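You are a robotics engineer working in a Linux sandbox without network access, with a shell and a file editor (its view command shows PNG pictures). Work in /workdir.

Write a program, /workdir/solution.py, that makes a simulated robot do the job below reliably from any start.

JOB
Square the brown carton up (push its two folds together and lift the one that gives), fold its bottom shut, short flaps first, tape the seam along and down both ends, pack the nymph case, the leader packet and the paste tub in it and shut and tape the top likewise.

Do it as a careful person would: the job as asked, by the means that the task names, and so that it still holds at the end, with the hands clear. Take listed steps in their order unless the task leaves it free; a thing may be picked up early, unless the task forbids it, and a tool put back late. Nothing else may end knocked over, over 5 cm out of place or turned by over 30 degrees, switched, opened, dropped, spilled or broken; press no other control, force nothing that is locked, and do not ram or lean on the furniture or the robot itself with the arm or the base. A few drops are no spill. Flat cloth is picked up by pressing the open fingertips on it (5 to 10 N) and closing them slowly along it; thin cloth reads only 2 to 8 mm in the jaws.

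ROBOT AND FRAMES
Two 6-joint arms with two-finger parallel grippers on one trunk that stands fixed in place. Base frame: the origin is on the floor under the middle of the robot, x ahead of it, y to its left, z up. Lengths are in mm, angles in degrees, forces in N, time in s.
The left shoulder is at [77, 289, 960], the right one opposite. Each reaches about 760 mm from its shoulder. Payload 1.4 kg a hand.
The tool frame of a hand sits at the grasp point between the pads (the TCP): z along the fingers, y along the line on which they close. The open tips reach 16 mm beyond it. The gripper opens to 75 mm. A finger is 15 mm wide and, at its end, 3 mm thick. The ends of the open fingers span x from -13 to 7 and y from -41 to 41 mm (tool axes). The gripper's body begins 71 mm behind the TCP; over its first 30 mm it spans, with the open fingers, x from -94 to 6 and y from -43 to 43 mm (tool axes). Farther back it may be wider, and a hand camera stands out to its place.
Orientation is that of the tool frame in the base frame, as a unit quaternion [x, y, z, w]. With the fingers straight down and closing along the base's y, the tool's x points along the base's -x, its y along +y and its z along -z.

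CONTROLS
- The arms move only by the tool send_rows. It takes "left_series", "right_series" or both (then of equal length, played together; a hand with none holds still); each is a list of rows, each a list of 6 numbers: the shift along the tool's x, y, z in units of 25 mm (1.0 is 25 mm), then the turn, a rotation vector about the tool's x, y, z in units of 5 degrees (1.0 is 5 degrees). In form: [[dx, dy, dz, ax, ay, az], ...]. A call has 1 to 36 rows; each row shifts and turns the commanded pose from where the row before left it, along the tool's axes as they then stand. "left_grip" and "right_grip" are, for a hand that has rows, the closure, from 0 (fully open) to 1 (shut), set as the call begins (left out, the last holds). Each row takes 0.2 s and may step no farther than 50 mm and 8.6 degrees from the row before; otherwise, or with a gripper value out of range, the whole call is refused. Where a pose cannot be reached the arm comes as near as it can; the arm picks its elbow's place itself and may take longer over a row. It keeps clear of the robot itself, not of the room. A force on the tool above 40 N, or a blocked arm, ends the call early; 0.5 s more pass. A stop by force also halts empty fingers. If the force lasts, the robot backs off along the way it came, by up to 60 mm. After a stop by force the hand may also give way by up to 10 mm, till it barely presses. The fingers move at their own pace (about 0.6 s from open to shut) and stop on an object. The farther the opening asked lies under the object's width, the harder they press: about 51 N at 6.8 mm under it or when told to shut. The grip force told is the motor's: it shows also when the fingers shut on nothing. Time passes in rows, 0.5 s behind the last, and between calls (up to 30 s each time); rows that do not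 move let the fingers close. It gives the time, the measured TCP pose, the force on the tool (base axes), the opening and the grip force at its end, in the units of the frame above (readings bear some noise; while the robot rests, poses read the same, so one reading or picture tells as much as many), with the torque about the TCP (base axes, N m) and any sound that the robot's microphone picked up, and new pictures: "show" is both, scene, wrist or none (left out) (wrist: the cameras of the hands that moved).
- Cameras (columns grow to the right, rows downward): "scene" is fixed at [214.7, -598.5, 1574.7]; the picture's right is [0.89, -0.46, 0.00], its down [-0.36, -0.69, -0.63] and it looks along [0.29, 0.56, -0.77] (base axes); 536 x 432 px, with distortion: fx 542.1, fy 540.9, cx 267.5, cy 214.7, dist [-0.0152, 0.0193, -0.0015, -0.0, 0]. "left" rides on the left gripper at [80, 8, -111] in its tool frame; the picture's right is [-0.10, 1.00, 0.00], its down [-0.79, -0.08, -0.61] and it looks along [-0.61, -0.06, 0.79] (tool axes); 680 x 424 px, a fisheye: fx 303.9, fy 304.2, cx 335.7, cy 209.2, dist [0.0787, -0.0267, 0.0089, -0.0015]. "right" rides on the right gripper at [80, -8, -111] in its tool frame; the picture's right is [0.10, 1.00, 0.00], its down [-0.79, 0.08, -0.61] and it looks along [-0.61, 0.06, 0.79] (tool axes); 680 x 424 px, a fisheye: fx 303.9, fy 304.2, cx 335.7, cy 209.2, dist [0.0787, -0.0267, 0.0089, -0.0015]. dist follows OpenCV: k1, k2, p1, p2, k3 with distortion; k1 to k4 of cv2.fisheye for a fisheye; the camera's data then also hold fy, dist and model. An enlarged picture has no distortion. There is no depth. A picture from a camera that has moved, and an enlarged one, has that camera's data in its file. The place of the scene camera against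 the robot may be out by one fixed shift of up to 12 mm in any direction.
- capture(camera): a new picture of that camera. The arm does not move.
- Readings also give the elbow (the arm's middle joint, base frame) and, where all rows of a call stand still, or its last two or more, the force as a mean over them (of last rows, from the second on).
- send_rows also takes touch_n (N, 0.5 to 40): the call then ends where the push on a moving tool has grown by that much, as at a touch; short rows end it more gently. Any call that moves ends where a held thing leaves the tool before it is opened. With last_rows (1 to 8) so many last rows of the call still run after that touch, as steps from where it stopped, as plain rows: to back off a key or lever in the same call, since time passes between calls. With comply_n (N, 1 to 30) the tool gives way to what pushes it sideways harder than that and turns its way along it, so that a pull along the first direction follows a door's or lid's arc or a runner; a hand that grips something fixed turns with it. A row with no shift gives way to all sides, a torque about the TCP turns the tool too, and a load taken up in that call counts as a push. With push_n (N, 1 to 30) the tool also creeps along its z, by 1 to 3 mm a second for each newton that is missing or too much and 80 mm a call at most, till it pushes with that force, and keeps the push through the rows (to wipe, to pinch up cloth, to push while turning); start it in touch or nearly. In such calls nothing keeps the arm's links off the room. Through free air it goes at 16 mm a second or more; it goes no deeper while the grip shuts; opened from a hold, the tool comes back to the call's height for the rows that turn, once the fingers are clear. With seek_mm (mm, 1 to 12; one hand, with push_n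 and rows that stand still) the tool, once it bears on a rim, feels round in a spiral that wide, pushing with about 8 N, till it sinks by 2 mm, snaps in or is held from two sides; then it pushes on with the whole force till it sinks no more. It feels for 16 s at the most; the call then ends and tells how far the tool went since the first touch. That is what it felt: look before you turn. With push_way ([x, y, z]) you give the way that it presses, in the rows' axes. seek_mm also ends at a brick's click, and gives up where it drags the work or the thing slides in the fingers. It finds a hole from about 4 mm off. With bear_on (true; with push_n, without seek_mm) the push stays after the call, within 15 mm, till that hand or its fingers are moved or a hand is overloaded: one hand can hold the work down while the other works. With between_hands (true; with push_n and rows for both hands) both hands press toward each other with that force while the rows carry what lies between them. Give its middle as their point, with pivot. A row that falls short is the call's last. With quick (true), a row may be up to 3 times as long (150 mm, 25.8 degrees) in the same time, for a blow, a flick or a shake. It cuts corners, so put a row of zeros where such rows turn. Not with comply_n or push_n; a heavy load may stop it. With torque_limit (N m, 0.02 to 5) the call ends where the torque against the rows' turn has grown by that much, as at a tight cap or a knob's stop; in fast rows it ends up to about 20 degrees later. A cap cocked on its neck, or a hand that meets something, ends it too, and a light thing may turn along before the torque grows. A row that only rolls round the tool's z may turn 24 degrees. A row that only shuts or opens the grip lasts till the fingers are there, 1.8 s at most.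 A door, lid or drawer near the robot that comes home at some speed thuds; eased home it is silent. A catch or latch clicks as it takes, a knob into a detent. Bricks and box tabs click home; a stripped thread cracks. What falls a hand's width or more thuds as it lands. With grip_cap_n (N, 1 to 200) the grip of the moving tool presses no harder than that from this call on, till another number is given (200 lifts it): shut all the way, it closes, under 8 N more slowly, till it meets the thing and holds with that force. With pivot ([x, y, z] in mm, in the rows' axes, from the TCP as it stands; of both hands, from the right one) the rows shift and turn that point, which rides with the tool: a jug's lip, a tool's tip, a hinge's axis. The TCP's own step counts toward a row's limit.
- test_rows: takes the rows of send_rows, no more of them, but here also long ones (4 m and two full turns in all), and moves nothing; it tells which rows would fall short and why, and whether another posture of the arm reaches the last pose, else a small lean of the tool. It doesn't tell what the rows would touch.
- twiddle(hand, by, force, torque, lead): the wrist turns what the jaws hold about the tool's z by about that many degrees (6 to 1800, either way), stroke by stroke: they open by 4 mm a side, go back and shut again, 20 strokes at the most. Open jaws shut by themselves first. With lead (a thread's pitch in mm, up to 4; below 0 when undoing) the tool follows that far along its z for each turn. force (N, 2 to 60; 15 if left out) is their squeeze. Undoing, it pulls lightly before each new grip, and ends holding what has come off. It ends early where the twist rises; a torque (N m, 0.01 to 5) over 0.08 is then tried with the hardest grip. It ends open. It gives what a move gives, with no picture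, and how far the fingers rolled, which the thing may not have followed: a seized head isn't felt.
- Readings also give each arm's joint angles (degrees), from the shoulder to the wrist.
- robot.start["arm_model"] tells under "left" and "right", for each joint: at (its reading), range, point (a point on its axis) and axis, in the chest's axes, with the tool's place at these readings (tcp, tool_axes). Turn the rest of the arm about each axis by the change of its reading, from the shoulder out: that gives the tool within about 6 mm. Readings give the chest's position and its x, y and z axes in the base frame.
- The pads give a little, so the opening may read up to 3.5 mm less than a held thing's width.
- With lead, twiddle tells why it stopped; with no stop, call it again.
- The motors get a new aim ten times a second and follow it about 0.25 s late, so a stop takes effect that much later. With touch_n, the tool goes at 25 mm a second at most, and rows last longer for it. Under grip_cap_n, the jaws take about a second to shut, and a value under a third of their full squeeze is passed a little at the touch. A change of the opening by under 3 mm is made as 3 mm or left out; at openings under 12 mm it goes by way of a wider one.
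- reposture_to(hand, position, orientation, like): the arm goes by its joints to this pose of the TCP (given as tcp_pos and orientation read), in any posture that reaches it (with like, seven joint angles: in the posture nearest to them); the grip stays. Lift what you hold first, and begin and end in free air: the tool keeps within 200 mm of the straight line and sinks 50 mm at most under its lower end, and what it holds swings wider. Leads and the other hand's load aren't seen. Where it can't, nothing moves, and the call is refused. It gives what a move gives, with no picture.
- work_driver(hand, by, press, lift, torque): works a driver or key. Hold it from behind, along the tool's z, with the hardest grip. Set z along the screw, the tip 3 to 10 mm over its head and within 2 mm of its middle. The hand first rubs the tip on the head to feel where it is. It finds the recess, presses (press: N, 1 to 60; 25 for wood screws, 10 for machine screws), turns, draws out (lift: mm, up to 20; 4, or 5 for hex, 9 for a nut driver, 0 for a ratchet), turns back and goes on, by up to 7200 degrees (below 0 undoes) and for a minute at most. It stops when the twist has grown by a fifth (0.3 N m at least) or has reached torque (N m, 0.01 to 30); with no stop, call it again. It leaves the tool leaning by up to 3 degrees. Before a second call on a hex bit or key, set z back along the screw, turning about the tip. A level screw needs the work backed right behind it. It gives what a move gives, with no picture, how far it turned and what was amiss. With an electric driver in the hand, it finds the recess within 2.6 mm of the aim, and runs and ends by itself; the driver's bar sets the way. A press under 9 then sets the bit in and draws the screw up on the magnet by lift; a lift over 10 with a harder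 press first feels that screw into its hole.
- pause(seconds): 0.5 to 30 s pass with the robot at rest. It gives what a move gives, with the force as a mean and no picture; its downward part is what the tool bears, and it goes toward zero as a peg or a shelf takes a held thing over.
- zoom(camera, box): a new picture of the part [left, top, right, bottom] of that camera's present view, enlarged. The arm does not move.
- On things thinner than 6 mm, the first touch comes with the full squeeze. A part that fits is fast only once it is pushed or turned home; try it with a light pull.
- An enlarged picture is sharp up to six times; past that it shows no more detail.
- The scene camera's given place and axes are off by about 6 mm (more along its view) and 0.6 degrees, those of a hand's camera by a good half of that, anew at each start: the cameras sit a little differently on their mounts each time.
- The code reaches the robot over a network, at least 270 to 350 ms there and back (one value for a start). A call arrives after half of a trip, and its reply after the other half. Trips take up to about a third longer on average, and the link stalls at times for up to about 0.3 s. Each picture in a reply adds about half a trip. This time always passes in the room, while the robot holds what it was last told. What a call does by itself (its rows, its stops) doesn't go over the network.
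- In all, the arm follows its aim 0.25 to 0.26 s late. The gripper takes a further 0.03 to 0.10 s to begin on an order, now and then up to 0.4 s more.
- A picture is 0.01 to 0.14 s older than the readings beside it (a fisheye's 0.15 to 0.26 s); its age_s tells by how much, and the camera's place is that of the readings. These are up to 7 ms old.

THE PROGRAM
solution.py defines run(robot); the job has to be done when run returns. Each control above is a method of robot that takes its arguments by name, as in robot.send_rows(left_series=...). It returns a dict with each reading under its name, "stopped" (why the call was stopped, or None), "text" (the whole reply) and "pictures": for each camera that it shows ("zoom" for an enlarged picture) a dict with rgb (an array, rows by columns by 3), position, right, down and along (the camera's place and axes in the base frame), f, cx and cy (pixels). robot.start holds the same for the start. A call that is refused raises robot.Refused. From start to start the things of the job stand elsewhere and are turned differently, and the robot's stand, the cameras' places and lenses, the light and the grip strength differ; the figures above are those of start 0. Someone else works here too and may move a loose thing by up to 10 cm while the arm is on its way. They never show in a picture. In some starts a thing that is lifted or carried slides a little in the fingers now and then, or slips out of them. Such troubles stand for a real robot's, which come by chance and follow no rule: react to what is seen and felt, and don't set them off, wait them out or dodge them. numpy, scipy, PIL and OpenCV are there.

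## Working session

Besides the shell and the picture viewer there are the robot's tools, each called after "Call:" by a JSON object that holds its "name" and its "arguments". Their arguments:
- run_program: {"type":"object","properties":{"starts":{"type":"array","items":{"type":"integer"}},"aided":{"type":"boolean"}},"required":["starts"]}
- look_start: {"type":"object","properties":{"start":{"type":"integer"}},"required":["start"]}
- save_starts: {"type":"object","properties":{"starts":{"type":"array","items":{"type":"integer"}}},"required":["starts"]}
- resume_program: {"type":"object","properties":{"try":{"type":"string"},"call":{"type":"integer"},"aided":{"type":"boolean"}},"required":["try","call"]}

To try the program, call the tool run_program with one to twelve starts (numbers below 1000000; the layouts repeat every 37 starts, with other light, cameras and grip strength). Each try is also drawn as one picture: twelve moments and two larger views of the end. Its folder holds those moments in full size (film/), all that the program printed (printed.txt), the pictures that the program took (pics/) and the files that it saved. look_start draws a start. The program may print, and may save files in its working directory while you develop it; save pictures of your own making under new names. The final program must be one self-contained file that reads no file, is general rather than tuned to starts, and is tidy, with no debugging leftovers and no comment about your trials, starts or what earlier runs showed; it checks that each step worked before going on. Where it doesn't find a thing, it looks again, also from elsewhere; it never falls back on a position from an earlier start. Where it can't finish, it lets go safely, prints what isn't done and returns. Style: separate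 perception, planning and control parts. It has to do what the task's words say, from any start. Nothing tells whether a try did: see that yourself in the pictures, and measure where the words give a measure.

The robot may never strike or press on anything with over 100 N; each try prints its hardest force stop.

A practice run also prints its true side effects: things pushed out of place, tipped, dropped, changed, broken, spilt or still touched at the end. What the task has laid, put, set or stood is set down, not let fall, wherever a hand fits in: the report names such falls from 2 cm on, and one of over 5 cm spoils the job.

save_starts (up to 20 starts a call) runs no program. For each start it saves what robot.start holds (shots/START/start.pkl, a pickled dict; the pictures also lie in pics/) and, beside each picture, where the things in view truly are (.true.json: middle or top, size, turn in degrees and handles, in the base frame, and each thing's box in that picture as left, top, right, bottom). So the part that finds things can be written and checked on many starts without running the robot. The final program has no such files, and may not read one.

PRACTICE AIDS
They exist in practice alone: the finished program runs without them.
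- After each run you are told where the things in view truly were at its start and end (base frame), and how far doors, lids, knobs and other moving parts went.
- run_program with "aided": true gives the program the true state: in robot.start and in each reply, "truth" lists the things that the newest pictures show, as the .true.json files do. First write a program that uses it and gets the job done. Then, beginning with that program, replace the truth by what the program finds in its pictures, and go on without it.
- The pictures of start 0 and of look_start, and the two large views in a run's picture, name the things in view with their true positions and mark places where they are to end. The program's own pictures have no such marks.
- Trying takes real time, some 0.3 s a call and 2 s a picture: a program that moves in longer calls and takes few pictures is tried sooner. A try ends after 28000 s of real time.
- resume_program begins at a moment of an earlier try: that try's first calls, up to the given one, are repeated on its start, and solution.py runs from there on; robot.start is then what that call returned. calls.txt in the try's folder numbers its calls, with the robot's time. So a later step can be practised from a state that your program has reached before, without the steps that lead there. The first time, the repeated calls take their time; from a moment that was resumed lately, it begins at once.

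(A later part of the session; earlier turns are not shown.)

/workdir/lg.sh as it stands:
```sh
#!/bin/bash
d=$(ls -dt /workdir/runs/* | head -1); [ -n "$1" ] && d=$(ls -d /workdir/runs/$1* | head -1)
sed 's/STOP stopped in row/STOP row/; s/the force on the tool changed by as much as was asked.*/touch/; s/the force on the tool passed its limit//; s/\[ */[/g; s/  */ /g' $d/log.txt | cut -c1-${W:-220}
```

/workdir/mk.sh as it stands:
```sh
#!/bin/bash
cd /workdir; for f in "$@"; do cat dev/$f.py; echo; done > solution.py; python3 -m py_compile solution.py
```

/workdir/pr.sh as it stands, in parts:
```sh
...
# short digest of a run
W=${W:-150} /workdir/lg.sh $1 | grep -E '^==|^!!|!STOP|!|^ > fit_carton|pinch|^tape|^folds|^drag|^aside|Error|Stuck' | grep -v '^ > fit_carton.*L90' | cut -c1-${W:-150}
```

Call:
{"name": "run_program", "arguments": {"starts": [0,3,18,17], "aided": true}}

```text
start 0: the program ran to its end; ended at 538 s after 215 calls; force stops 0; side effects: none; picture: runs/078_start0/film.png
truly, at the start (base frame, mm): nymph case middle [622.0, -329.0, 743.0], turned -147.0 degrees; brown carton inside top [495.0, 80.0, 803.0], turned -90.0 degrees; leader packet middle [481.0, -345.0, 744.0], turned 33.0 degrees; paste tub middle [418.0, -247.0, 746.0], turned 153.0 degrees; brown carton left bottom flap middle [458.0, 110.0, 738.0], turned to 0.0 degrees (shut 90.0, open 0.0); brown carton front bottom flap middle [454.0, 80.0, 732.0], turned to 0.0 degrees (shut 90.0, open 0.0); brown carton back bottom flap middle [454.0, -60.0, 741.0], turned to 0.0 degrees (shut 90.0, open 0.0); brown carton left wall middle [535.0, 110.0, 738.0], turned to 2.0 degrees (shut 90.0, open 0.0); brown carton right bottom flap middle [458.0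, -90.0, 734.0], turned to -0.0 degrees (shut 90.0, open 0.0); brown carton back wall middle [535.0, -60.0, 741.0], turned to 178.0 degrees (shut 90.0, open 0.0); brown carton left top flap middle [612.0, 110.0, 738.0], turned to 0.0 degrees (shut 90.0, open 0.0); brown carton right wall middle [535.0, -90.0, 734.0], turned to 2.0 degrees (shut 90.0, open 0.0); brown carton front top flap middle [616.0, 80.0, 732.0], turned to 0.0 degrees (shut 90.0, open 0.0); red tape gun middle [554.0, 315.0, 759.0], turned 0.0 degrees; brown carton back top flap middle [616.0, -60.0, 741.0], turned to 0.0 degrees (shut 90.0, open 0.0); scrap tray middle [560.0, -455.0, 741.0], turned -87.0 degrees
truly, at the end (base frame, mm): brown carton middle [378.0, 135.0, 846.0], turned 177.0 degrees; nymph case middle [520.0, -322.0, 743.0], turned -147.0 degrees; brown carton inside top [374.0, 63.0, 886.0], turned 177.0 degrees; leader packet middle [453.0, -399.0, 744.0], turned -39.0 degrees; paste tub middle [440.0, -539.0, 746.0], turned 115.0 degrees; brown carton back bottom flap middle [372.0, -36.0, 915.0], turned to -50.2 degrees (shut 90.0, open 0.0); brown carton front bottom flap middle [378.0, 139.0, 928.0], turned to -5.7 degrees (shut 90.0, open 0.0); brown carton right bottom flap middle [309.0, 67.0, 885.0], turned to 95.0 degrees (shut 90.0, open 0.0); brown carton back wall middle [373.0, -9.0, 846.0], turned to 88.8 degrees (shut 90.0, open 0.0); brown carton left bottom flap middle [442.0, 59.0, 884.0], turned to 96.8 degrees (shut 90.0, open 0.0); brown carton right wall middle [274.0, 68.0, 846.0], turned to 91.2 degrees (shut 90.0, open 0.0); brown carton left wall middle [477.0, 58.0, 846.0], turned to 91.2 degrees (shut 90.0, open 0.0); brown carton back top flap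 middle [374.0, -8.0, 765.0], turned to 1.3 degrees (shut 90.0, open 0.0); brown carton right top flap middle [273.0, 68.0, 769.0], turned to -1.3 degrees (shut 90.0, open 0.0); brown carton front top flap middle [378.0, 135.0, 765.0], turned to 0.4 degrees (shut 90.0, open 0.0); brown carton left top flap middle [477.0, 58.0, 769.0], turned to 1.3 degrees (shut 90.0, open 0.0)
truly, parts that move: brown carton left bottom flap turns from 90 (shut) to 0 (open) degrees: 0 at the start, 0 to 160.4 on the way, 96.8 at the end; brown carton front bottom flap turns from 90 (shut) to 0 (open) degrees: 0 at the start, -18.7 to 1.1 on the way, -5.7 at the end; brown carton back bottom flap turns from 90 (shut) to 0 (open) degrees: 0 at the start, -87.9 to 1.6 on the way, -50.2 at the end; brown carton left wall turns from 90 (shut) to 0 (open) degrees: 2 at the start, 2 to 135 on the way, 91.2 at the end; brown carton right bottom flap turns from 90 (shut) to 0 (open) degrees: -0 at the start, -0 to 157.2 on the way, 95 at the end; brown carton back wall turns from 90 (shut) to 0 (open) degrees: 178 at the start, 45 to 178 on the way, 88.8 at the end; brown carton left top flap turns from 90 (shut) to 0 (open) degrees: 0 at the start, 0 to 2.4 on the way, 1.3 at the end; brown carton right wall turns from 90 (shut) to 0 (open) degrees: 2 at the start, 2 to 135 on the way, 91.2 at the end
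failed shut and tape the bottom

start 3: the program ran to its end; ended at 574 s after 227 calls; force stops 0; side effects: none; picture: runs/078_start3/film.png
truly, at the start (base frame, mm): brown carton middle [372.0, 325.0, 732.0], turned -79.0 degrees; nymph case middle [582.0, -89.0, 743.0], turned 87.0 degrees; brown carton inside top [333.0, 317.0, 803.0], turned -79.0 degrees; leader packet middle [324.0, -5.0, 744.0], turned 12.0 degrees; paste tub middle [255.0, -86.0, 746.0], turned -126.0 degrees; brown carton back bottom flap middle [320.0, 172.0, 741.0], turned to 0.0 degrees (shut 90.0, open 0.0); brown carton left bottom flap middle [290.0, 339.0, 738.0], turned to 0.0 degrees (shut 90.0, open 0.0); brown carton front bottom flap middle [292.0, 309.0, 732.0], turned to 0.0 degrees (shut 90.0, open 0.0); brown carton back wall middle [399.0, 187.0, 741.0], turned to 178.0 degrees (shut 90.0, open 0.0); brown carton left wall middle [366.0, 354.0, 738.0], turned to 2.0 degrees (shut 90.0, open 0.0); brown carton left top flap middle [442.0, 369.0, 738.0], turned to 0.0 degrees (shut 90.0, open 0.0); brown carton front top flap middle [452.0, 341.0, 732.0], turned to 0.0 degrees (shut 90.0, open 0.0); brown carton back top flap middle [479.0, 203.0, 741.0], turned to 0.0 degrees (shut 90.0, open 0.0); scrap tray middle [410.0, -255.0, 741.0], turned -87.0 degrees; red tape gun middle [422.0, 532.0, 759.0], turned 2.0 degrees; carton leaflet middle [631.0, 235.0, 863.0], turned -92.0 degrees
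truly, at the end (base frame, mm): brown carton middle [307.0, 230.0, 846.0], turned -151.0 degrees; nymph case middle [297.0, -221.0, 743.0], turned 61.0 degrees; brown carton inside top [342.0, 167.0, 886.0], turned -151.0 degrees; leader packet middle [313.0, -346.0, 744.0], turned -56.0 degrees; paste tub middle [283.0, -451.0, 746.0], turned 149.0 degrees; brown carton front bottom flap middle [307.0, 231.0, 928.0], turned to -1.5 degrees (shut 90.0, open 0.0); brown carton back bottom flap middle [378.0, 101.0, 928.0], turned to -5.3 degrees (shut 90.0, open 0.0); brown carton right bottom flap middle [284.0, 135.0, 892.0], turned to 83.9 degrees (shut 90.0, open 0.0); brown carton right wall middle [253.0, 117.0, 846.0], turned to 89.7 degrees (shut 90.0, open 0.0); brown carton left bottom flap middle [400.0, 199.0, 885.0], turned to 95.6 degrees (shut 90.0, open 0.0); brown carton back wall middle [377.0, 104.0, 846.0], turned to 90.3 degrees (shut 90.0, open 0.0); brown carton left wall middle [431.0, 217.0, 846.0], turned to 89.7 degrees (shut 90.0, open 0.0); brown carton front top flap middle [308.0, 229.0, 765.0], turned to 1.4 degrees (shut 90.0, open 0.0); brown carton right top flap middle [253.0, 118.0, 769.0], turned to 0.8 degrees (shut 90.0, open 0.0); brown carton back top flap middle [377.0, 104.0, 765.0], turned to 0.5 degrees (shut 90.0, open 0.0); brown carton left top flap middle [432.0, 217.0, 769.0], turned to -1.1 degrees (shut 90.0, open 0.0)
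truly, parts that move: brown carton back bottom flap turns from 90 (shut) to 0 (open) degrees: 0 at the start, -13.8 to 0.8 on the way, -5.3 at the end; brown carton left bottom flap turns from 90 (shut) to 0 (open) degrees: 0 at the start, 0 to 157.2 on the way, 95.6 at the end; brown carton front bottom flap turns from 90 (shut) to 0 (open) degrees: 0 at the start, -3 to 0.3 on the way, -1.5 at the end; brown carton back wall turns from 90 (shut) to 0 (open) degrees: 178 at the start, 45 to 178 on the way, 90.3 at the end; brown carton left wall turns from 90 (shut) to 0 (open) degrees: 2 at the start, 2 to 135 on the way, 89.7 at the end; brown carton left top flap turns from 90 (shut) to 0 (open) degrees: 0 at the start, -1.3 to 1.4 on the way, -1.1 at the end; brown carton front top flap turns from 90 (shut) to 0 (open) degrees: 0 at the start, 0 to 2.8 on the way, 1.4 at the end; brown carton back top flap turns from 90 (shut) to 0 (open) degrees: 0 at the start, -0.1 to 0.7 on the way, 0.5 at the end
failed shut and tape the bottom

start 18: the program ran to its end; ended at 1464 s after 712 calls; force stops 0; side effects: none; picture: runs/078_start18/film.png
truly, at the start (base frame, mm): brown carton middle [380.0, 105.0, 732.0], turned -86.0 degrees; nymph case middle [532.0, -246.0, 743.0], turned -132.0 degrees; brown carton inside top [340.0, 103.0, 803.0], turned -86.0 degrees; leader packet middle [309.0, -317.0, 744.0], turned -77.0 degrees; paste tub middle [360.0, -214.0, 746.0], turned 132.0 degrees; brown carton left bottom flap middle [300.0, 130.0, 738.0], turned to 0.0 degrees (shut 90.0, open 0.0); brown carton front bottom flap middle [298.0, 100.0, 732.0], turned to 0.0 degrees (shut 90.0, open 0.0); brown carton left wall middle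 [378.0, 135.0, 738.0], turned to 2.0 degrees (shut 90.0, open 0.0); brown carton left top flap middle [455.0, 140.0, 738.0], turned to 0.0 degrees (shut 90.0, open 0.0); brown carton back bottom flap middle [308.0, -40.0, 741.0], turned to 0.0 degrees (shut 90.0, open 0.0); brown carton front top flap middle [461.0, 111.0, 732.0], turned to 0.0 degrees (shut 90.0, open 0.0); brown carton back wall middle [389.0, -34.0, 741.0], turned to 178.0 degrees (shut 90.0, open 0.0); brown carton back top flap middle [470.0, -29.0, 741.0], turned to 0.0 degrees (shut 90.0, open 0.0); red tape gun middle [536.0, 331.0, 759.0], turned 4.0 degrees; carton leaflet middle [699.0, 10.0, 863.0], turned -90.0 degrees; scrap tray middle [460.0, -455.0, 741.0], turned -87.0 degrees
truly, at the end (base frame, mm): brown carton middle [322.0, 112.0, 777.0], turned 39.0 degrees; brown carton right top flap middle [421.0, 99.0, 817.0], turned to 93.5 degrees (shut 90.0, open 0.0); brown carton right wall middle [448.0, 122.0, 777.0], turned to 88.1 degrees (shut 90.0, open 0.0); brown carton front top flap middle [344.0, 84.0, 823.0], turned to 90.4 degrees (shut 90.0, open 0.0); brown carton back top flap middle [393.0, 31.0, 823.0], turned to 90.5 degrees (shut 90.0, open 0.0); red tape gun middle [465.0, 370.0, 759.0], turned -70.0 degrees; brown carton left top flap middle [317.0, 17.0, 817.0], turned to 93.3 degrees (shut 90.0, open 0.0); brown carton back wall middle [416.0, 3.0, 777.0], turned to 91.9 degrees (shut 90.0, open 0.0); brown carton left wall middle [290.0, -7.0, 777.0], turned to 88.1 degrees (shut 90.0, open 0.0); carton leaflet middle [699.0, 10.0, 863.0], turned -90.0 degrees
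truly, parts that move: brown carton left bottom flap turns from 90 (shut) to 0 (open) degrees: 0 at the start, 0 to 158.7 on the way, 93 at the end; brown carton front bottom flap turns from 90 (shut) to 0 (open) degrees: 0 at the start, -6 to 90.4 on the way, 90 at the end; brown carton left wall turns from 90 (shut) to 0 (open) degrees: 2 at the start, 2 to 135 on the way, 88.1 at the end; brown carton left top flap turns from 90 (shut) to 0 (open) degrees: 0 at the start, 0 to 154.2 on the way, 93.3 at the end; brown carton back bottom flap turns from 90 (shut) to 0 (open) degrees: 0 at the start, -15.4 to 90.4 on the way, 90 at the end; brown carton front top flap turns from 90 (shut) to 0 (open) degrees: 0 at the start, -12.6 to 90.5 on the way, 90.4 at the end; brown carton back wall turns from 90 (shut) to 0 (open) degrees: 178 at the start, 45 to 178 on the way, 91.9 at the end; brown carton back top flap turns from 90 (shut) to 0 (open) degrees: 0 at the start, -12.3 to 90.5 on the way, 90.5 at the end
failed shut and tape the top

start 17: the program ran to its end; ended at 1217 s after 595 calls; force stops 0; side effects: none; picture: runs/078_start17/film.png
truly, at the start (base frame, mm): brown carton middle [389.0, 40.0, 732.0], turned 87.0 degrees; nymph case middle [508.0, -248.0, 743.0], turned -73.0 degrees; brown carton inside top [428.0, 38.0, 803.0], turned 87.0 degrees; leader packet middle [371.0, -201.0, 744.0], turned 71.0 degrees; paste tub middle [310.0, -293.0, 746.0], turned -174.0 degrees; brown carton left top flap middle [310.0, 14.0, 738.0], turned to 0.0 degrees (shut 90.0, open 0.0); brown carton front top flap middle [308.0, 44.0, 732.0], turned to 0.0 degrees (shut 90.0, open 0.0); brown carton back top flap middle [315.0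, 184.0, 741.0], turned to 0.0 degrees (shut 90.0, open 0.0); brown carton left wall middle [387.0, 10.0, 738.0], turned to 2.0 degrees (shut 90.0, open 0.0); brown carton right top flap middle [320.0, 214.0, 734.0], turned to -0.0 degrees (shut 90.0, open 0.0); brown carton back wall middle [396.0, 180.0, 741.0], turned to 178.0 degrees (shut 90.0, open 0.0); brown carton right wall middle [398.0, 210.0, 734.0], turned to 2.0 degrees (shut 90.0, open 0.0); brown carton left bottom flap middle [465.0, 6.0, 738.0], turned to 0.0 degrees (shut 90.0, open 0.0); brown carton front bottom flap middle [470.0, 36.0, 732.0], turned to 0.0 degrees (shut 90.0, open 0.0); brown carton back bottom flap middle [477.0, 175.0, 741.0], turned to 0.0 degrees (shut 90.0, open 0.0); scrap tray middle [460.0, -405.0, 741.0], turned -87.0 degrees
truly, at the end (base frame, mm): brown carton middle [312.0, 104.0, 846.0], turned -137.0 degrees; nymph case middle [508.0, -248.0, 743.0], turned -73.0 degrees; brown carton inside top [361.0, 52.0, 886.0], turned -137.0 degrees; leader packet middle [360.0, -486.0, 744.0], turned -32.0 degrees; brown carton left bottom flap middle [406.0, 96.0, 887.0], turned to 92.3 degrees (shut 90.0, open 0.0); brown carton left wall middle [433.0, 119.0, 846.0], turned to 87.4 degrees (shut 90.0, open 0.0); brown carton front bottom flap middle [336.0, 78.0, 892.0], turned to 90.4 degrees (shut 90.0, open 0.0); brown carton back bottom flap middle [381.0, 21.0, 892.0], turned to 90.4 degrees (shut 90.0, open 0.0); brown carton right bottom flap middle [311.0, 3.0, 884.0], turned to 96.2 degrees (shut 90.0, open 0.0); brown carton left top flap middle [433.0, 119.0, 769.0], turned to 0.3 degrees (shut 90.0, open 0.0); brown carton right wall middle [284.0,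 -20.0, 846.0], turned to 87.4 degrees (shut 90.0, open 0.0); brown carton back wall middle [405.0, -5.0, 846.0], turned to 92.6 degrees (shut 90.0, open 0.0); brown carton front top flap middle [312.0, 103.0, 765.0], turned to 1.1 degrees (shut 90.0, open 0.0); red tape gun middle [448.0, 408.0, 759.0], turned -63.0 degrees; brown carton back top flap middle [405.0, -4.0, 765.0], turned to 2.0 degrees (shut 90.0, open 0.0); brown carton right top flap middle [284.0, -20.0, 769.0], turned to 0.0 degrees (shut 90.0, open 0.0)
truly, parts that move: brown carton left top flap turns from 90 (shut) to 0 (open) degrees: 0 at the start, -0.8 to 0.7 on the way, 0.3 at the end; brown carton front top flap turns from 90 (shut) to 0 (open) degrees: 0 at the start, -0.8 to 4.5 on the way, 1.1 at the end; brown carton back top flap turns from 90 (shut) to 0 (open) degrees: 0 at the start, -1 to 11.9 on the way, 2 at the end; brown carton left wall turns from 90 (shut) to 0 (open) degrees: 2 at the start, 2 to 135 on the way, 87.4 at the end; brown carton right top flap turns from 90 (shut) to 0 (open) degrees: -0 at the start, -1.5 to 0.1 on the way, 0 at the end; brown carton back wall turns from 90 (shut) to 0 (open) degrees: 178 at the start, 45 to 178 on the way, 92.6 at the end; brown carton right wall turns from 90 (shut) to 0 (open) degrees: 2 at the start, 2 to 135 on the way, 87.4 at the end; brown carton left bottom flap turns from 90 (shut) to 0 (open) degrees: 0 at the start, 0 to 152.9 on the way, 92.3 at the end
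failed shut and tape the bottom
```

```bash
cd /workdir; for s in 0 3 17 18; do echo "--- $s"; W=170 ./lg.sh 078_start$s | sed -n '/== 2/,$p' | grep -E '^==|!STOP|!left|!right|^ > fit_carton|^tape|stowed|Stuck:' | grep -v 'L[89][0-9],[89][0-9]' | sed 's/ > fit_carton/C/' | cut -c1-100 | paste -sd'|' | fold -w 400; done
```

```text
--- 0
== 2 stand it bottom up|#261 let_go r 493,-31,940 d8,6,10 r2,-2,0 F1,0,0 w38 m72 !right hand o1 (row 1: the arm can't take t|C 472,37,846 yaw42 sh14 S0,0 L1,-5|== 3 lay the tape gun ready|== 4 shut and tape the bottom|#306 start_shorts l 585,132,983 d0,1,-2 r0,0,0 F-4,2,-1 w0 m0 !left hand ou row 1 (row 1: joint 6 at|C 461,42,846 yaw39 sh3 S41,0 L-2,-5|C 474,49,846 yaw39 sh4 S41,37 L-2,-5|C 478,50
,846 yaw36 sh3 S103,104 L-1,-5|C 450,18,846 yaw29 sh3 S97,95 L-1,-5|C 419,85,846 yaw29 sh2 S97,95 L-1,-42|C 432,62,846 yaw25 sh-2 S97,95 L-4,-42|C 392,122,846 yaw33 sh1 S97,95 L-5,-50|C 404,98,846 yaw31 sh-2 S97,95 L-6,-50|C 376,63,846 yaw-3 sh-1 S97,95 L-6,-50|<run_path>.Stuck: the long flaps do not fold in
--- 3
== 2 stand it bottom up|C 367,131,846 yaw54 sh24 S0,0 L0,-2|== 3 lay the tape gun ready|== 4 shut and tape the bottom|#364 start_shorts l 455,252,998 d-1,-1,-6 r-1,0,1 F2,0,1 w0 m-0 r 281,-380,1038 d0,-1,3 r0,1,0 F1,0,|#365 start_shorts l 459,246,996 d2,-5,-3 r-1,-1,1 F-1,1,-2 w0 m-1 !left hand ou row 1 (row 1: joint |C 342,152,846 yaw35 sh3 S41,0 L-2,-2|C 352,158,846 yaw35 sh4 S41,32 L-2,-2|C 350
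,160,846 yaw33 sh2 S96,83 L-2,-3|C 347,162,846 yaw32 sh1 S96,83 L-2,-4|C 345,164,846 yaw31 sh1 S96,84 L-2,-5|C 342,167,846 yaw29 sh0 S96,84 L-2,-5|<run_path>.Stuck: the short flaps do not stay down
--- 17
== 2 stand it bottom up|C 370,62,846 yaw53 sh14 S0,0 L0,-4|== 3 lay the tape gun ready|== 4 shut and tape the bottom|C 368,69,846 yaw49 sh4 S36,0 L-2,-4|C 378,76,846 yaw48 sh4 S36,38 L-2,-4|C 379,74,846 yaw47 sh3 S98,99 L-2,-4|C 367,48,846 yaw37 sh3 S93,97 L-1,-4|C 382,31,846 yaw36 sh2 S92,97 L-2,52|C 384,29,846 yaw36 sh3 S92,97 L51,52|C 361,48,846 yaw36 sh3 S92,97 L51,51|tape rip | ripripripripri
pripriprip, riprip | 63|tape | ripripripripripripripripriprip | 63|tape rip | ripripripripripripriprip, riprip | 63|tape riprip | ripripripripripripriprip, riprip | 63|<run_path>.Stuck: the tape does not hold the seam
--- 18
== 2 stand it bottom up|C 362,64,846 yaw54 sh14 S0,0 L0,-1|== 3 lay the tape gun ready|== 4 shut and tape the bottom|C 359,72,846 yaw46 sh3 S40,0 L-2,-1|C 372,84,846 yaw43 sh5 S40,36 L-1,-3|C 375,85,846 yaw42 sh2 S96,86 L-1,-2|C 364,52,846 yaw35 sh3 S96,86 L-1,-2|C 368,46,846 yaw35 sh2 S96,88 L-2,50|C 370,46,846 yaw35 sh2 S96,88 L46,50|tape rip | ripripripripripripriprip | ripripripsnap 55|== 5 tu
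rn the carton over|C 508,66,834 yaw93 sh-2 S0,1 L2,0|C 372,47,777 yaw36 sh-2 S0,1 L0,0|== 6 pack the items|C 371,49,777 yaw35 sh-2 S0,1 L-2,-2|C 371,49,777 yaw35 sh-2 S0,1 L-2,-2|stowed nymph case 0,46,-20|C 371,49,777 yaw35 sh-2 S0,1 L-1,-2|C 371,49,777 yaw35 sh-2 S0,1 L-1,-2|stowed leader packet -2,-44,0|C 371,49,777 yaw35 sh-2 S0,1 L-1,-2|C 371,49,777 yaw35 sh-2 S0,1 L-1,-2|stowed paste tub 3,4
1,56|C 368,53,777 yaw35 sh-2 S0,1 L-1,-1|== 7 shut and tape the top|C 372,56,777 yaw35 sh-2 S94,94 L0,0|C 378,55,777 yaw36 sh-2 S94,94 L0,50|C 379,52,777 yaw35 sh-2 S94,94 L46,50|C 360,53,777 yaw37 sh-2 S94,94 L46,50|tape ripsnap, rip | ripripripripripripriprip | ripriprip, snap, rip 45|tape ripsnap, rip | ripripripripripripripriprip | ripriprip, snap, rip 45|tape | | 63|tape ripsnap, rip | riprip
ripripripripripriprip | ripriprip, snap, rip 45|<run_path>.Stuck: the tape does not hold the seam
```

```bash
cd /workdir; W=170 ./lg.sh 078_start0 | grep -m1 -A7 '^#[0-9]* fold_longs' | cut -c1-130; echo;  W=170 ./lg.sh 078_start3 | grep -m1 -A7 '^#[0-9]* fold_shorts' | cut -c1-130; echo; W=170 ./lg.sh 078_start17 | sed -n '/steady/,/^tape/p' | grep -v fit_c | sed '/^tape/q' | cut -c1-100
```

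```text
#427 fold_longs l 286,382,1031 d6,2,-4 r0,-1,0 F1,0,0 w75 m9 r 486,-92,992 d-9,-4,-7 r0,2,-1 F-1,-2,0 w0 m28 
#428 fold_longs r 487,-92,981 d-8,-4,-5 r0,1,-1 F0,0,1 w0 m31 
#429 fold_longs r 494,-89,985 d-2,-1,-1 r0,0,0 F-2,-2,-1 w0 m31 
#434 fold_longs r 485,-53,916 d10,2,18 r0,-3,0 F-3,-2,18 w0 m22 
#442 fold_longs r 486,-56,994 d3,3,-4 r0,0,1 F0,1,-1 w0 m4 
#447 watch l 368,163,1070 d2,6,-2 r1,0,1 F-2,1,-2 w75 m11 r 366,-127,1061 d-1,-5,-11 r-2,-1,1 F3,1,2 w75 m7 
 > fit_carton 419,85,846 yaw29 sh2 S97,95 L-1,-42
#450 fold_longs l 286,381,1033 d6,1,-2 r0,-1,-1 F1,1,1 w75 m9 r 461,-20,996 d-3,1,-2 r1,1,0 F-2,-3,-1 w0 m20 

#420 fold_shorts l 430,222,1000 d3,3,-8 r0,-1,0 F-2,0,-2 w0 m15 r 268,86,1003 d-4,-8,-5 r-2,2,-2 F-2,-2,-1 w0 m24 
#422 fold_shorts l 426,222,936 d-2,3,-9 r0,0,0 F4,-1,0 w0 m30 r 265,86,940 d-6,-7,-6 r-2,2,0 F1,1,1 w0 m38 
#423 fold_shorts l 433,220,945 d5,0,-1 r0,-2,0 F0,0,-2 w0 m28 r 271,95,944 d-1,2,-2 r1,1,0 F2,2,0 w0 m40 
#431 fold_shorts l 417,209,866 d-12,-7,0 r-2,2,1 F-6,-2,3 w0 m52 r 299,111,870 d23,18,9 r5,-6,2 F6,4,11 w0 m39 
#454 fold_shorts l 414,205,934 d6,-1,0 r0,-2,1 F-2,0,-1 w0 m33 r 302,115,933 d5,4,-1 r1,-1,1 F2,2,0 w0 m38 
#456 fold_shorts l 418,206,1004 d10,0,1 r0,-2,1 F-2,0,-1 w0 m17 r 304,119,1006 d6,8,2 r2,-1,1 F-2,-3,-2 w0 m22 
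#458 watch l 276,297,1077 d9,-1,6 r0,-1,1 F1,0,1 w75 m7 r 274,28,1071 d4,9,0 r2,-1,2 F2,2,0 w75 m19 
 > fit_carton 350,160,846 yaw33 sh2 S96,83 L-2,-3

#683 steady r 377,-2,933 d4,0,1 r1,1,1 F3,1,0 w0 m30 
#685 steady r 379,-12,909 d4,7,17 r4,2,-1 F0,-1,12 w0 m32 
 guess 57,-1,50
 > find_roller 51,-9,59
#688 to l 541,197,1017 d-10,-8,6 r-7,12,-1 F-3,-2,11 w23 m28 rip, rip
 guess 71,9,52
 > find_roller 70,8,59
#689 to l 552,199,1014 d-13,-11,3 r-8,14,-2 F-4,-2,10 w23 m28 
#691 to l 558,200,1021 d-15,-11,2 r-8,14,-3 F-1,-2,9 w23 m28 rip
#692 to l 562,199,1026 d-16,-11,3 r-8,14,-3 F-3,0,11 w23 m29 
#693 to l 591,218,1017 d5,1,-11 r3,-2,1 F-4,-1,-3 w22 m25 
#695 to l 587,217,1000 d5,0,-11 r3,-1,1 F-1,-1,-3 w22 m24 
#696 to l 586,217,1003 d6,0,-11 r3,-2,0 F0,0,-3 w22 m24 
#698 to l 568,207,1003 d11,6,-10 r4,-5,1 F6,3,-4 w22 m22 
#699 to l 564,197,984 d9,5,-6 r4,-5,2 F2,2,-3 w22 m23 
#701 to l 563,195,961 d8,5,-5 r4,-5,2 F0,2,-3 w22 m24 
#703 to l 548,183,974 d10,7,-8 r4,-7,2 F6,3,-5 w22 m26 
#704 to l 528,168,998 d15,12,0 r4,-6,3 F6,5,-2 w22 m30 
#706 to l 508,156,1012 d18,15,8 r3,-7,4 F7,6,1 w22 m33 
tape rip | ripripripripripripriprip, riprip | 63
```

```bash
cd /workdir; W=170 ./lg.sh 078_start18 | grep -B8 -A2 'stowed paste' | cut -c1-100; W=170 ./lg.sh 078_start18 | sed -n '/== 7/,$p' | sed -n '/ tape l/,/^tape/p' | grep -v fit_c | sed '/^tape/q' | cut -c1-100 | sed 's/ w22 m[0-9]*//; s/ to l / /' | paste -sd'|' | fold -w 300
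```

```text
#767 carry r 352,71,927 d-3,2,-16 r0,-1,1 F-2,-4,-2 w45 m14 
#768 stow r 357,71,941 d2,2,-2 r0,-1,0 F-4,-3,-1 w45 m11 
 > fit_carton 371,49,777 yaw35 sh-2 S0,1 L-1,-2
#770 stow r 351,70,902 d-2,-5,0 r-1,0,0 F-1,-1,0 w45 m14 
#772 stow r 345,73,857 d-4,-7,-2 r-1,0,0 F0,-1,0 w45 m15 
#773 stow r 350,79,856 d1,-1,-3 r0,0,0 F-3,-4,0 w45 m15 
#774 stow r 352,82,859 d3,3,0 r0,-1,0 F-2,-3,-1 w45 m16 
#776 stow r 349,84,849 d1,3,0 r1,0,0 F0,-2,1 w45 m15 touch 
stowed paste tub 3,41,56
#777 stow r 349,84,850 d1,3,0 r1,0,0 F-2,-2,0 w55 m15 
#780 stow r 359,77,941 d4,7,-2 r1,0,-1 F0,0,-2 w55 m10 
#938 tape l 181,74,1090 d-21,18,-24 r7,1,-3 F0,1,-4 |#941 228,-21,1054 d-20,22,-27 r7,1,0 F-1,1,-5 |#942 255,-22,1043 d-20,20,-23 r7,1,0 F0,0,-3 | guess -129,7,68| > find_roller -113,13,54|#944 244,-44,1032 d-23,18,-22 r7,1,-1 F0,0,-2 |#946 253,-39,986 d-22,20,-24 r7,1,0 F0,0,-2 |#948 266,-34,988 d-
34,7,-19 r1,7,-4 F-5,-1,-2 rip|#950 265,-34,1022 d-33,7,-15 r1,6,-4 F-2,-2,-8 snap, rip|#952 263,-28,1043 d-30,6,-8 r0,4,-4 F-2,-2,-5 |#953 252,-24,1042 d-22,13,-9 r3,1,-2 F1,-2,-4 |#955 239,-32,1051 d-22,17,-17 r4,1,-1 F-1,1,-6 |#956 240,-37,1054 d-23,17,-18 r4,1,-1 F0,2,-6 |#957 244,-37,1048 d-24,
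17,-20 r5,2,-1 F1,1,-3 |#959 247,-38,1038 d-18,11,17 r-1,-4,-1 F-2,2,5 rip| guess -88,8,53| > find_roller -85,7,59|#961 258,-36,1034 d-19,8,20 r-2,-3,-1 F-1,0,5 rip| guess -62,2,58| > find_roller -64,2,58|#963 282,-20,1035 d-14,9,20 r-1,-5,0 F-1,-1,3 rip| guess -36,-2,59| > find_roller -37,1,59|#965
 301,-8,1037 d-15,8,20 r-1,-5,-1 F-3,1,3 rip|#967 leave_seam r 386,93,848 d1,0,-8 r0,0,-1 F0,0,-1 w0 m31 |#969 leave_seam r 456,11,862 d5,3,0 r0,-1,-1 F-3,-1,1 w0 m42 | guess -21,-4,60| > find_roller -22,-6,59|#972 350,27,1044 d-12,8,17 r0,-4,0 F-2,0,2 rip| guess 9,-10,61| > find_roller 6,-10,59|#97
5 403,70,1042 d-13,4,16 r-1,-3,0 F-2,0,6 | guess 29,-14,59| > find_roller 24,-17,59|#978 449,114,1029 d-13,0,17 r-2,0,-1 F-1,-1,8 | guess 46,-11,57| > find_roller 42,-14,60|#981 488,152,1005 d-13,-2,14 r-4,5,0 F-1,-1,10 rip|#984 steady r 365,9,863 d-1,2,0 r1,1,1 F3,2,-1 w0 m37 |#986 steady r 366,-2,
836 d0,7,13 r4,1,0 F0,-2,10 w0 m38 | guess 56,-5,57| > find_roller 52,-8,60|#989 529,189,978 d-17,-6,9 r-5,9,-1 F-2,-2,8 rip| guess 78,3,56| > find_roller 76,1,59|#990 541,198,978 d-16,-6,8 r-5,8,-1 F-3,-1,6 rip|#992 544,199,982 d-16,-7,8 r-5,8,-2 F-3,-2,8 |#993 564,214,976 d-3,1,-2 r3,-3,1 F-4,-1,-
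2 |#995 565,213,955 d-5,0,-5 r3,-1,0 F-3,0,-4 |#996 568,212,960 d-5,0,-5 r2,-1,0 F1,1,-5 |#997 555,205,959 d6,8,-4 r5,-7,3 F7,4,-5 rip|#999 553,199,940 d5,7,0 r4,-6,3 F3,4,-2 rip|#1000 552,198,919 d4,8,1 r5,-6,3 F2,2,-2 rip, snap, rip|#1002 536,185,932 d6,9,-1 r5,-8,3 F5,4,-5 |tape ripsnap, rip | ri
pripripripripripriprip | ripriprip, snap, rip 45
```

```bash
cd /workdir; ls; wc -l dev/*.py; cat b.sh
```

```text
__pycache__
a.py
an1.py
an2.py
an3.py
b.sh
clear.py
data.py
dev
dry.py
ed.py
env.py
hs.py
k1.py
k10.py
k11.py
k12.py
k13.py
k14.py
k15.py
k16.py
k17.py
k18.py
k19.py
k2.py
k20.py
k3.py
k4.py
k5.py
k6.py
k7.py
k8.py
k9.py
kin_test.py
kin_test2.py
layouts.py
lg.sh
mk.sh
montage.py
old
ortho.py
pics
pr.sh
res.py
runs
shots
sl.sh
solution.py
start0
tab.py
tab2.py
tol.py
tol2.py
view
   69 dev/base.py
   27 dev/cam.py
   15 dev/exp.py
  167 dev/geo.py
  707 dev/job.py
   86 dev/log.py
   20 dev/main.py
   55 dev/mot.py
  364 dev/plan.py
    2 dev/resume.py
  158 dev/rig.py
   29 dev/sq.py
   18 dev/stub.py
   27 dev/things.py
   15 dev/x.py
 1759 total
#!/bin/bash
cd /workdir; python3 res.py "$@" && ./mk.sh geo things log ${EYES:-stub} plan rig job $EXP resume main
```

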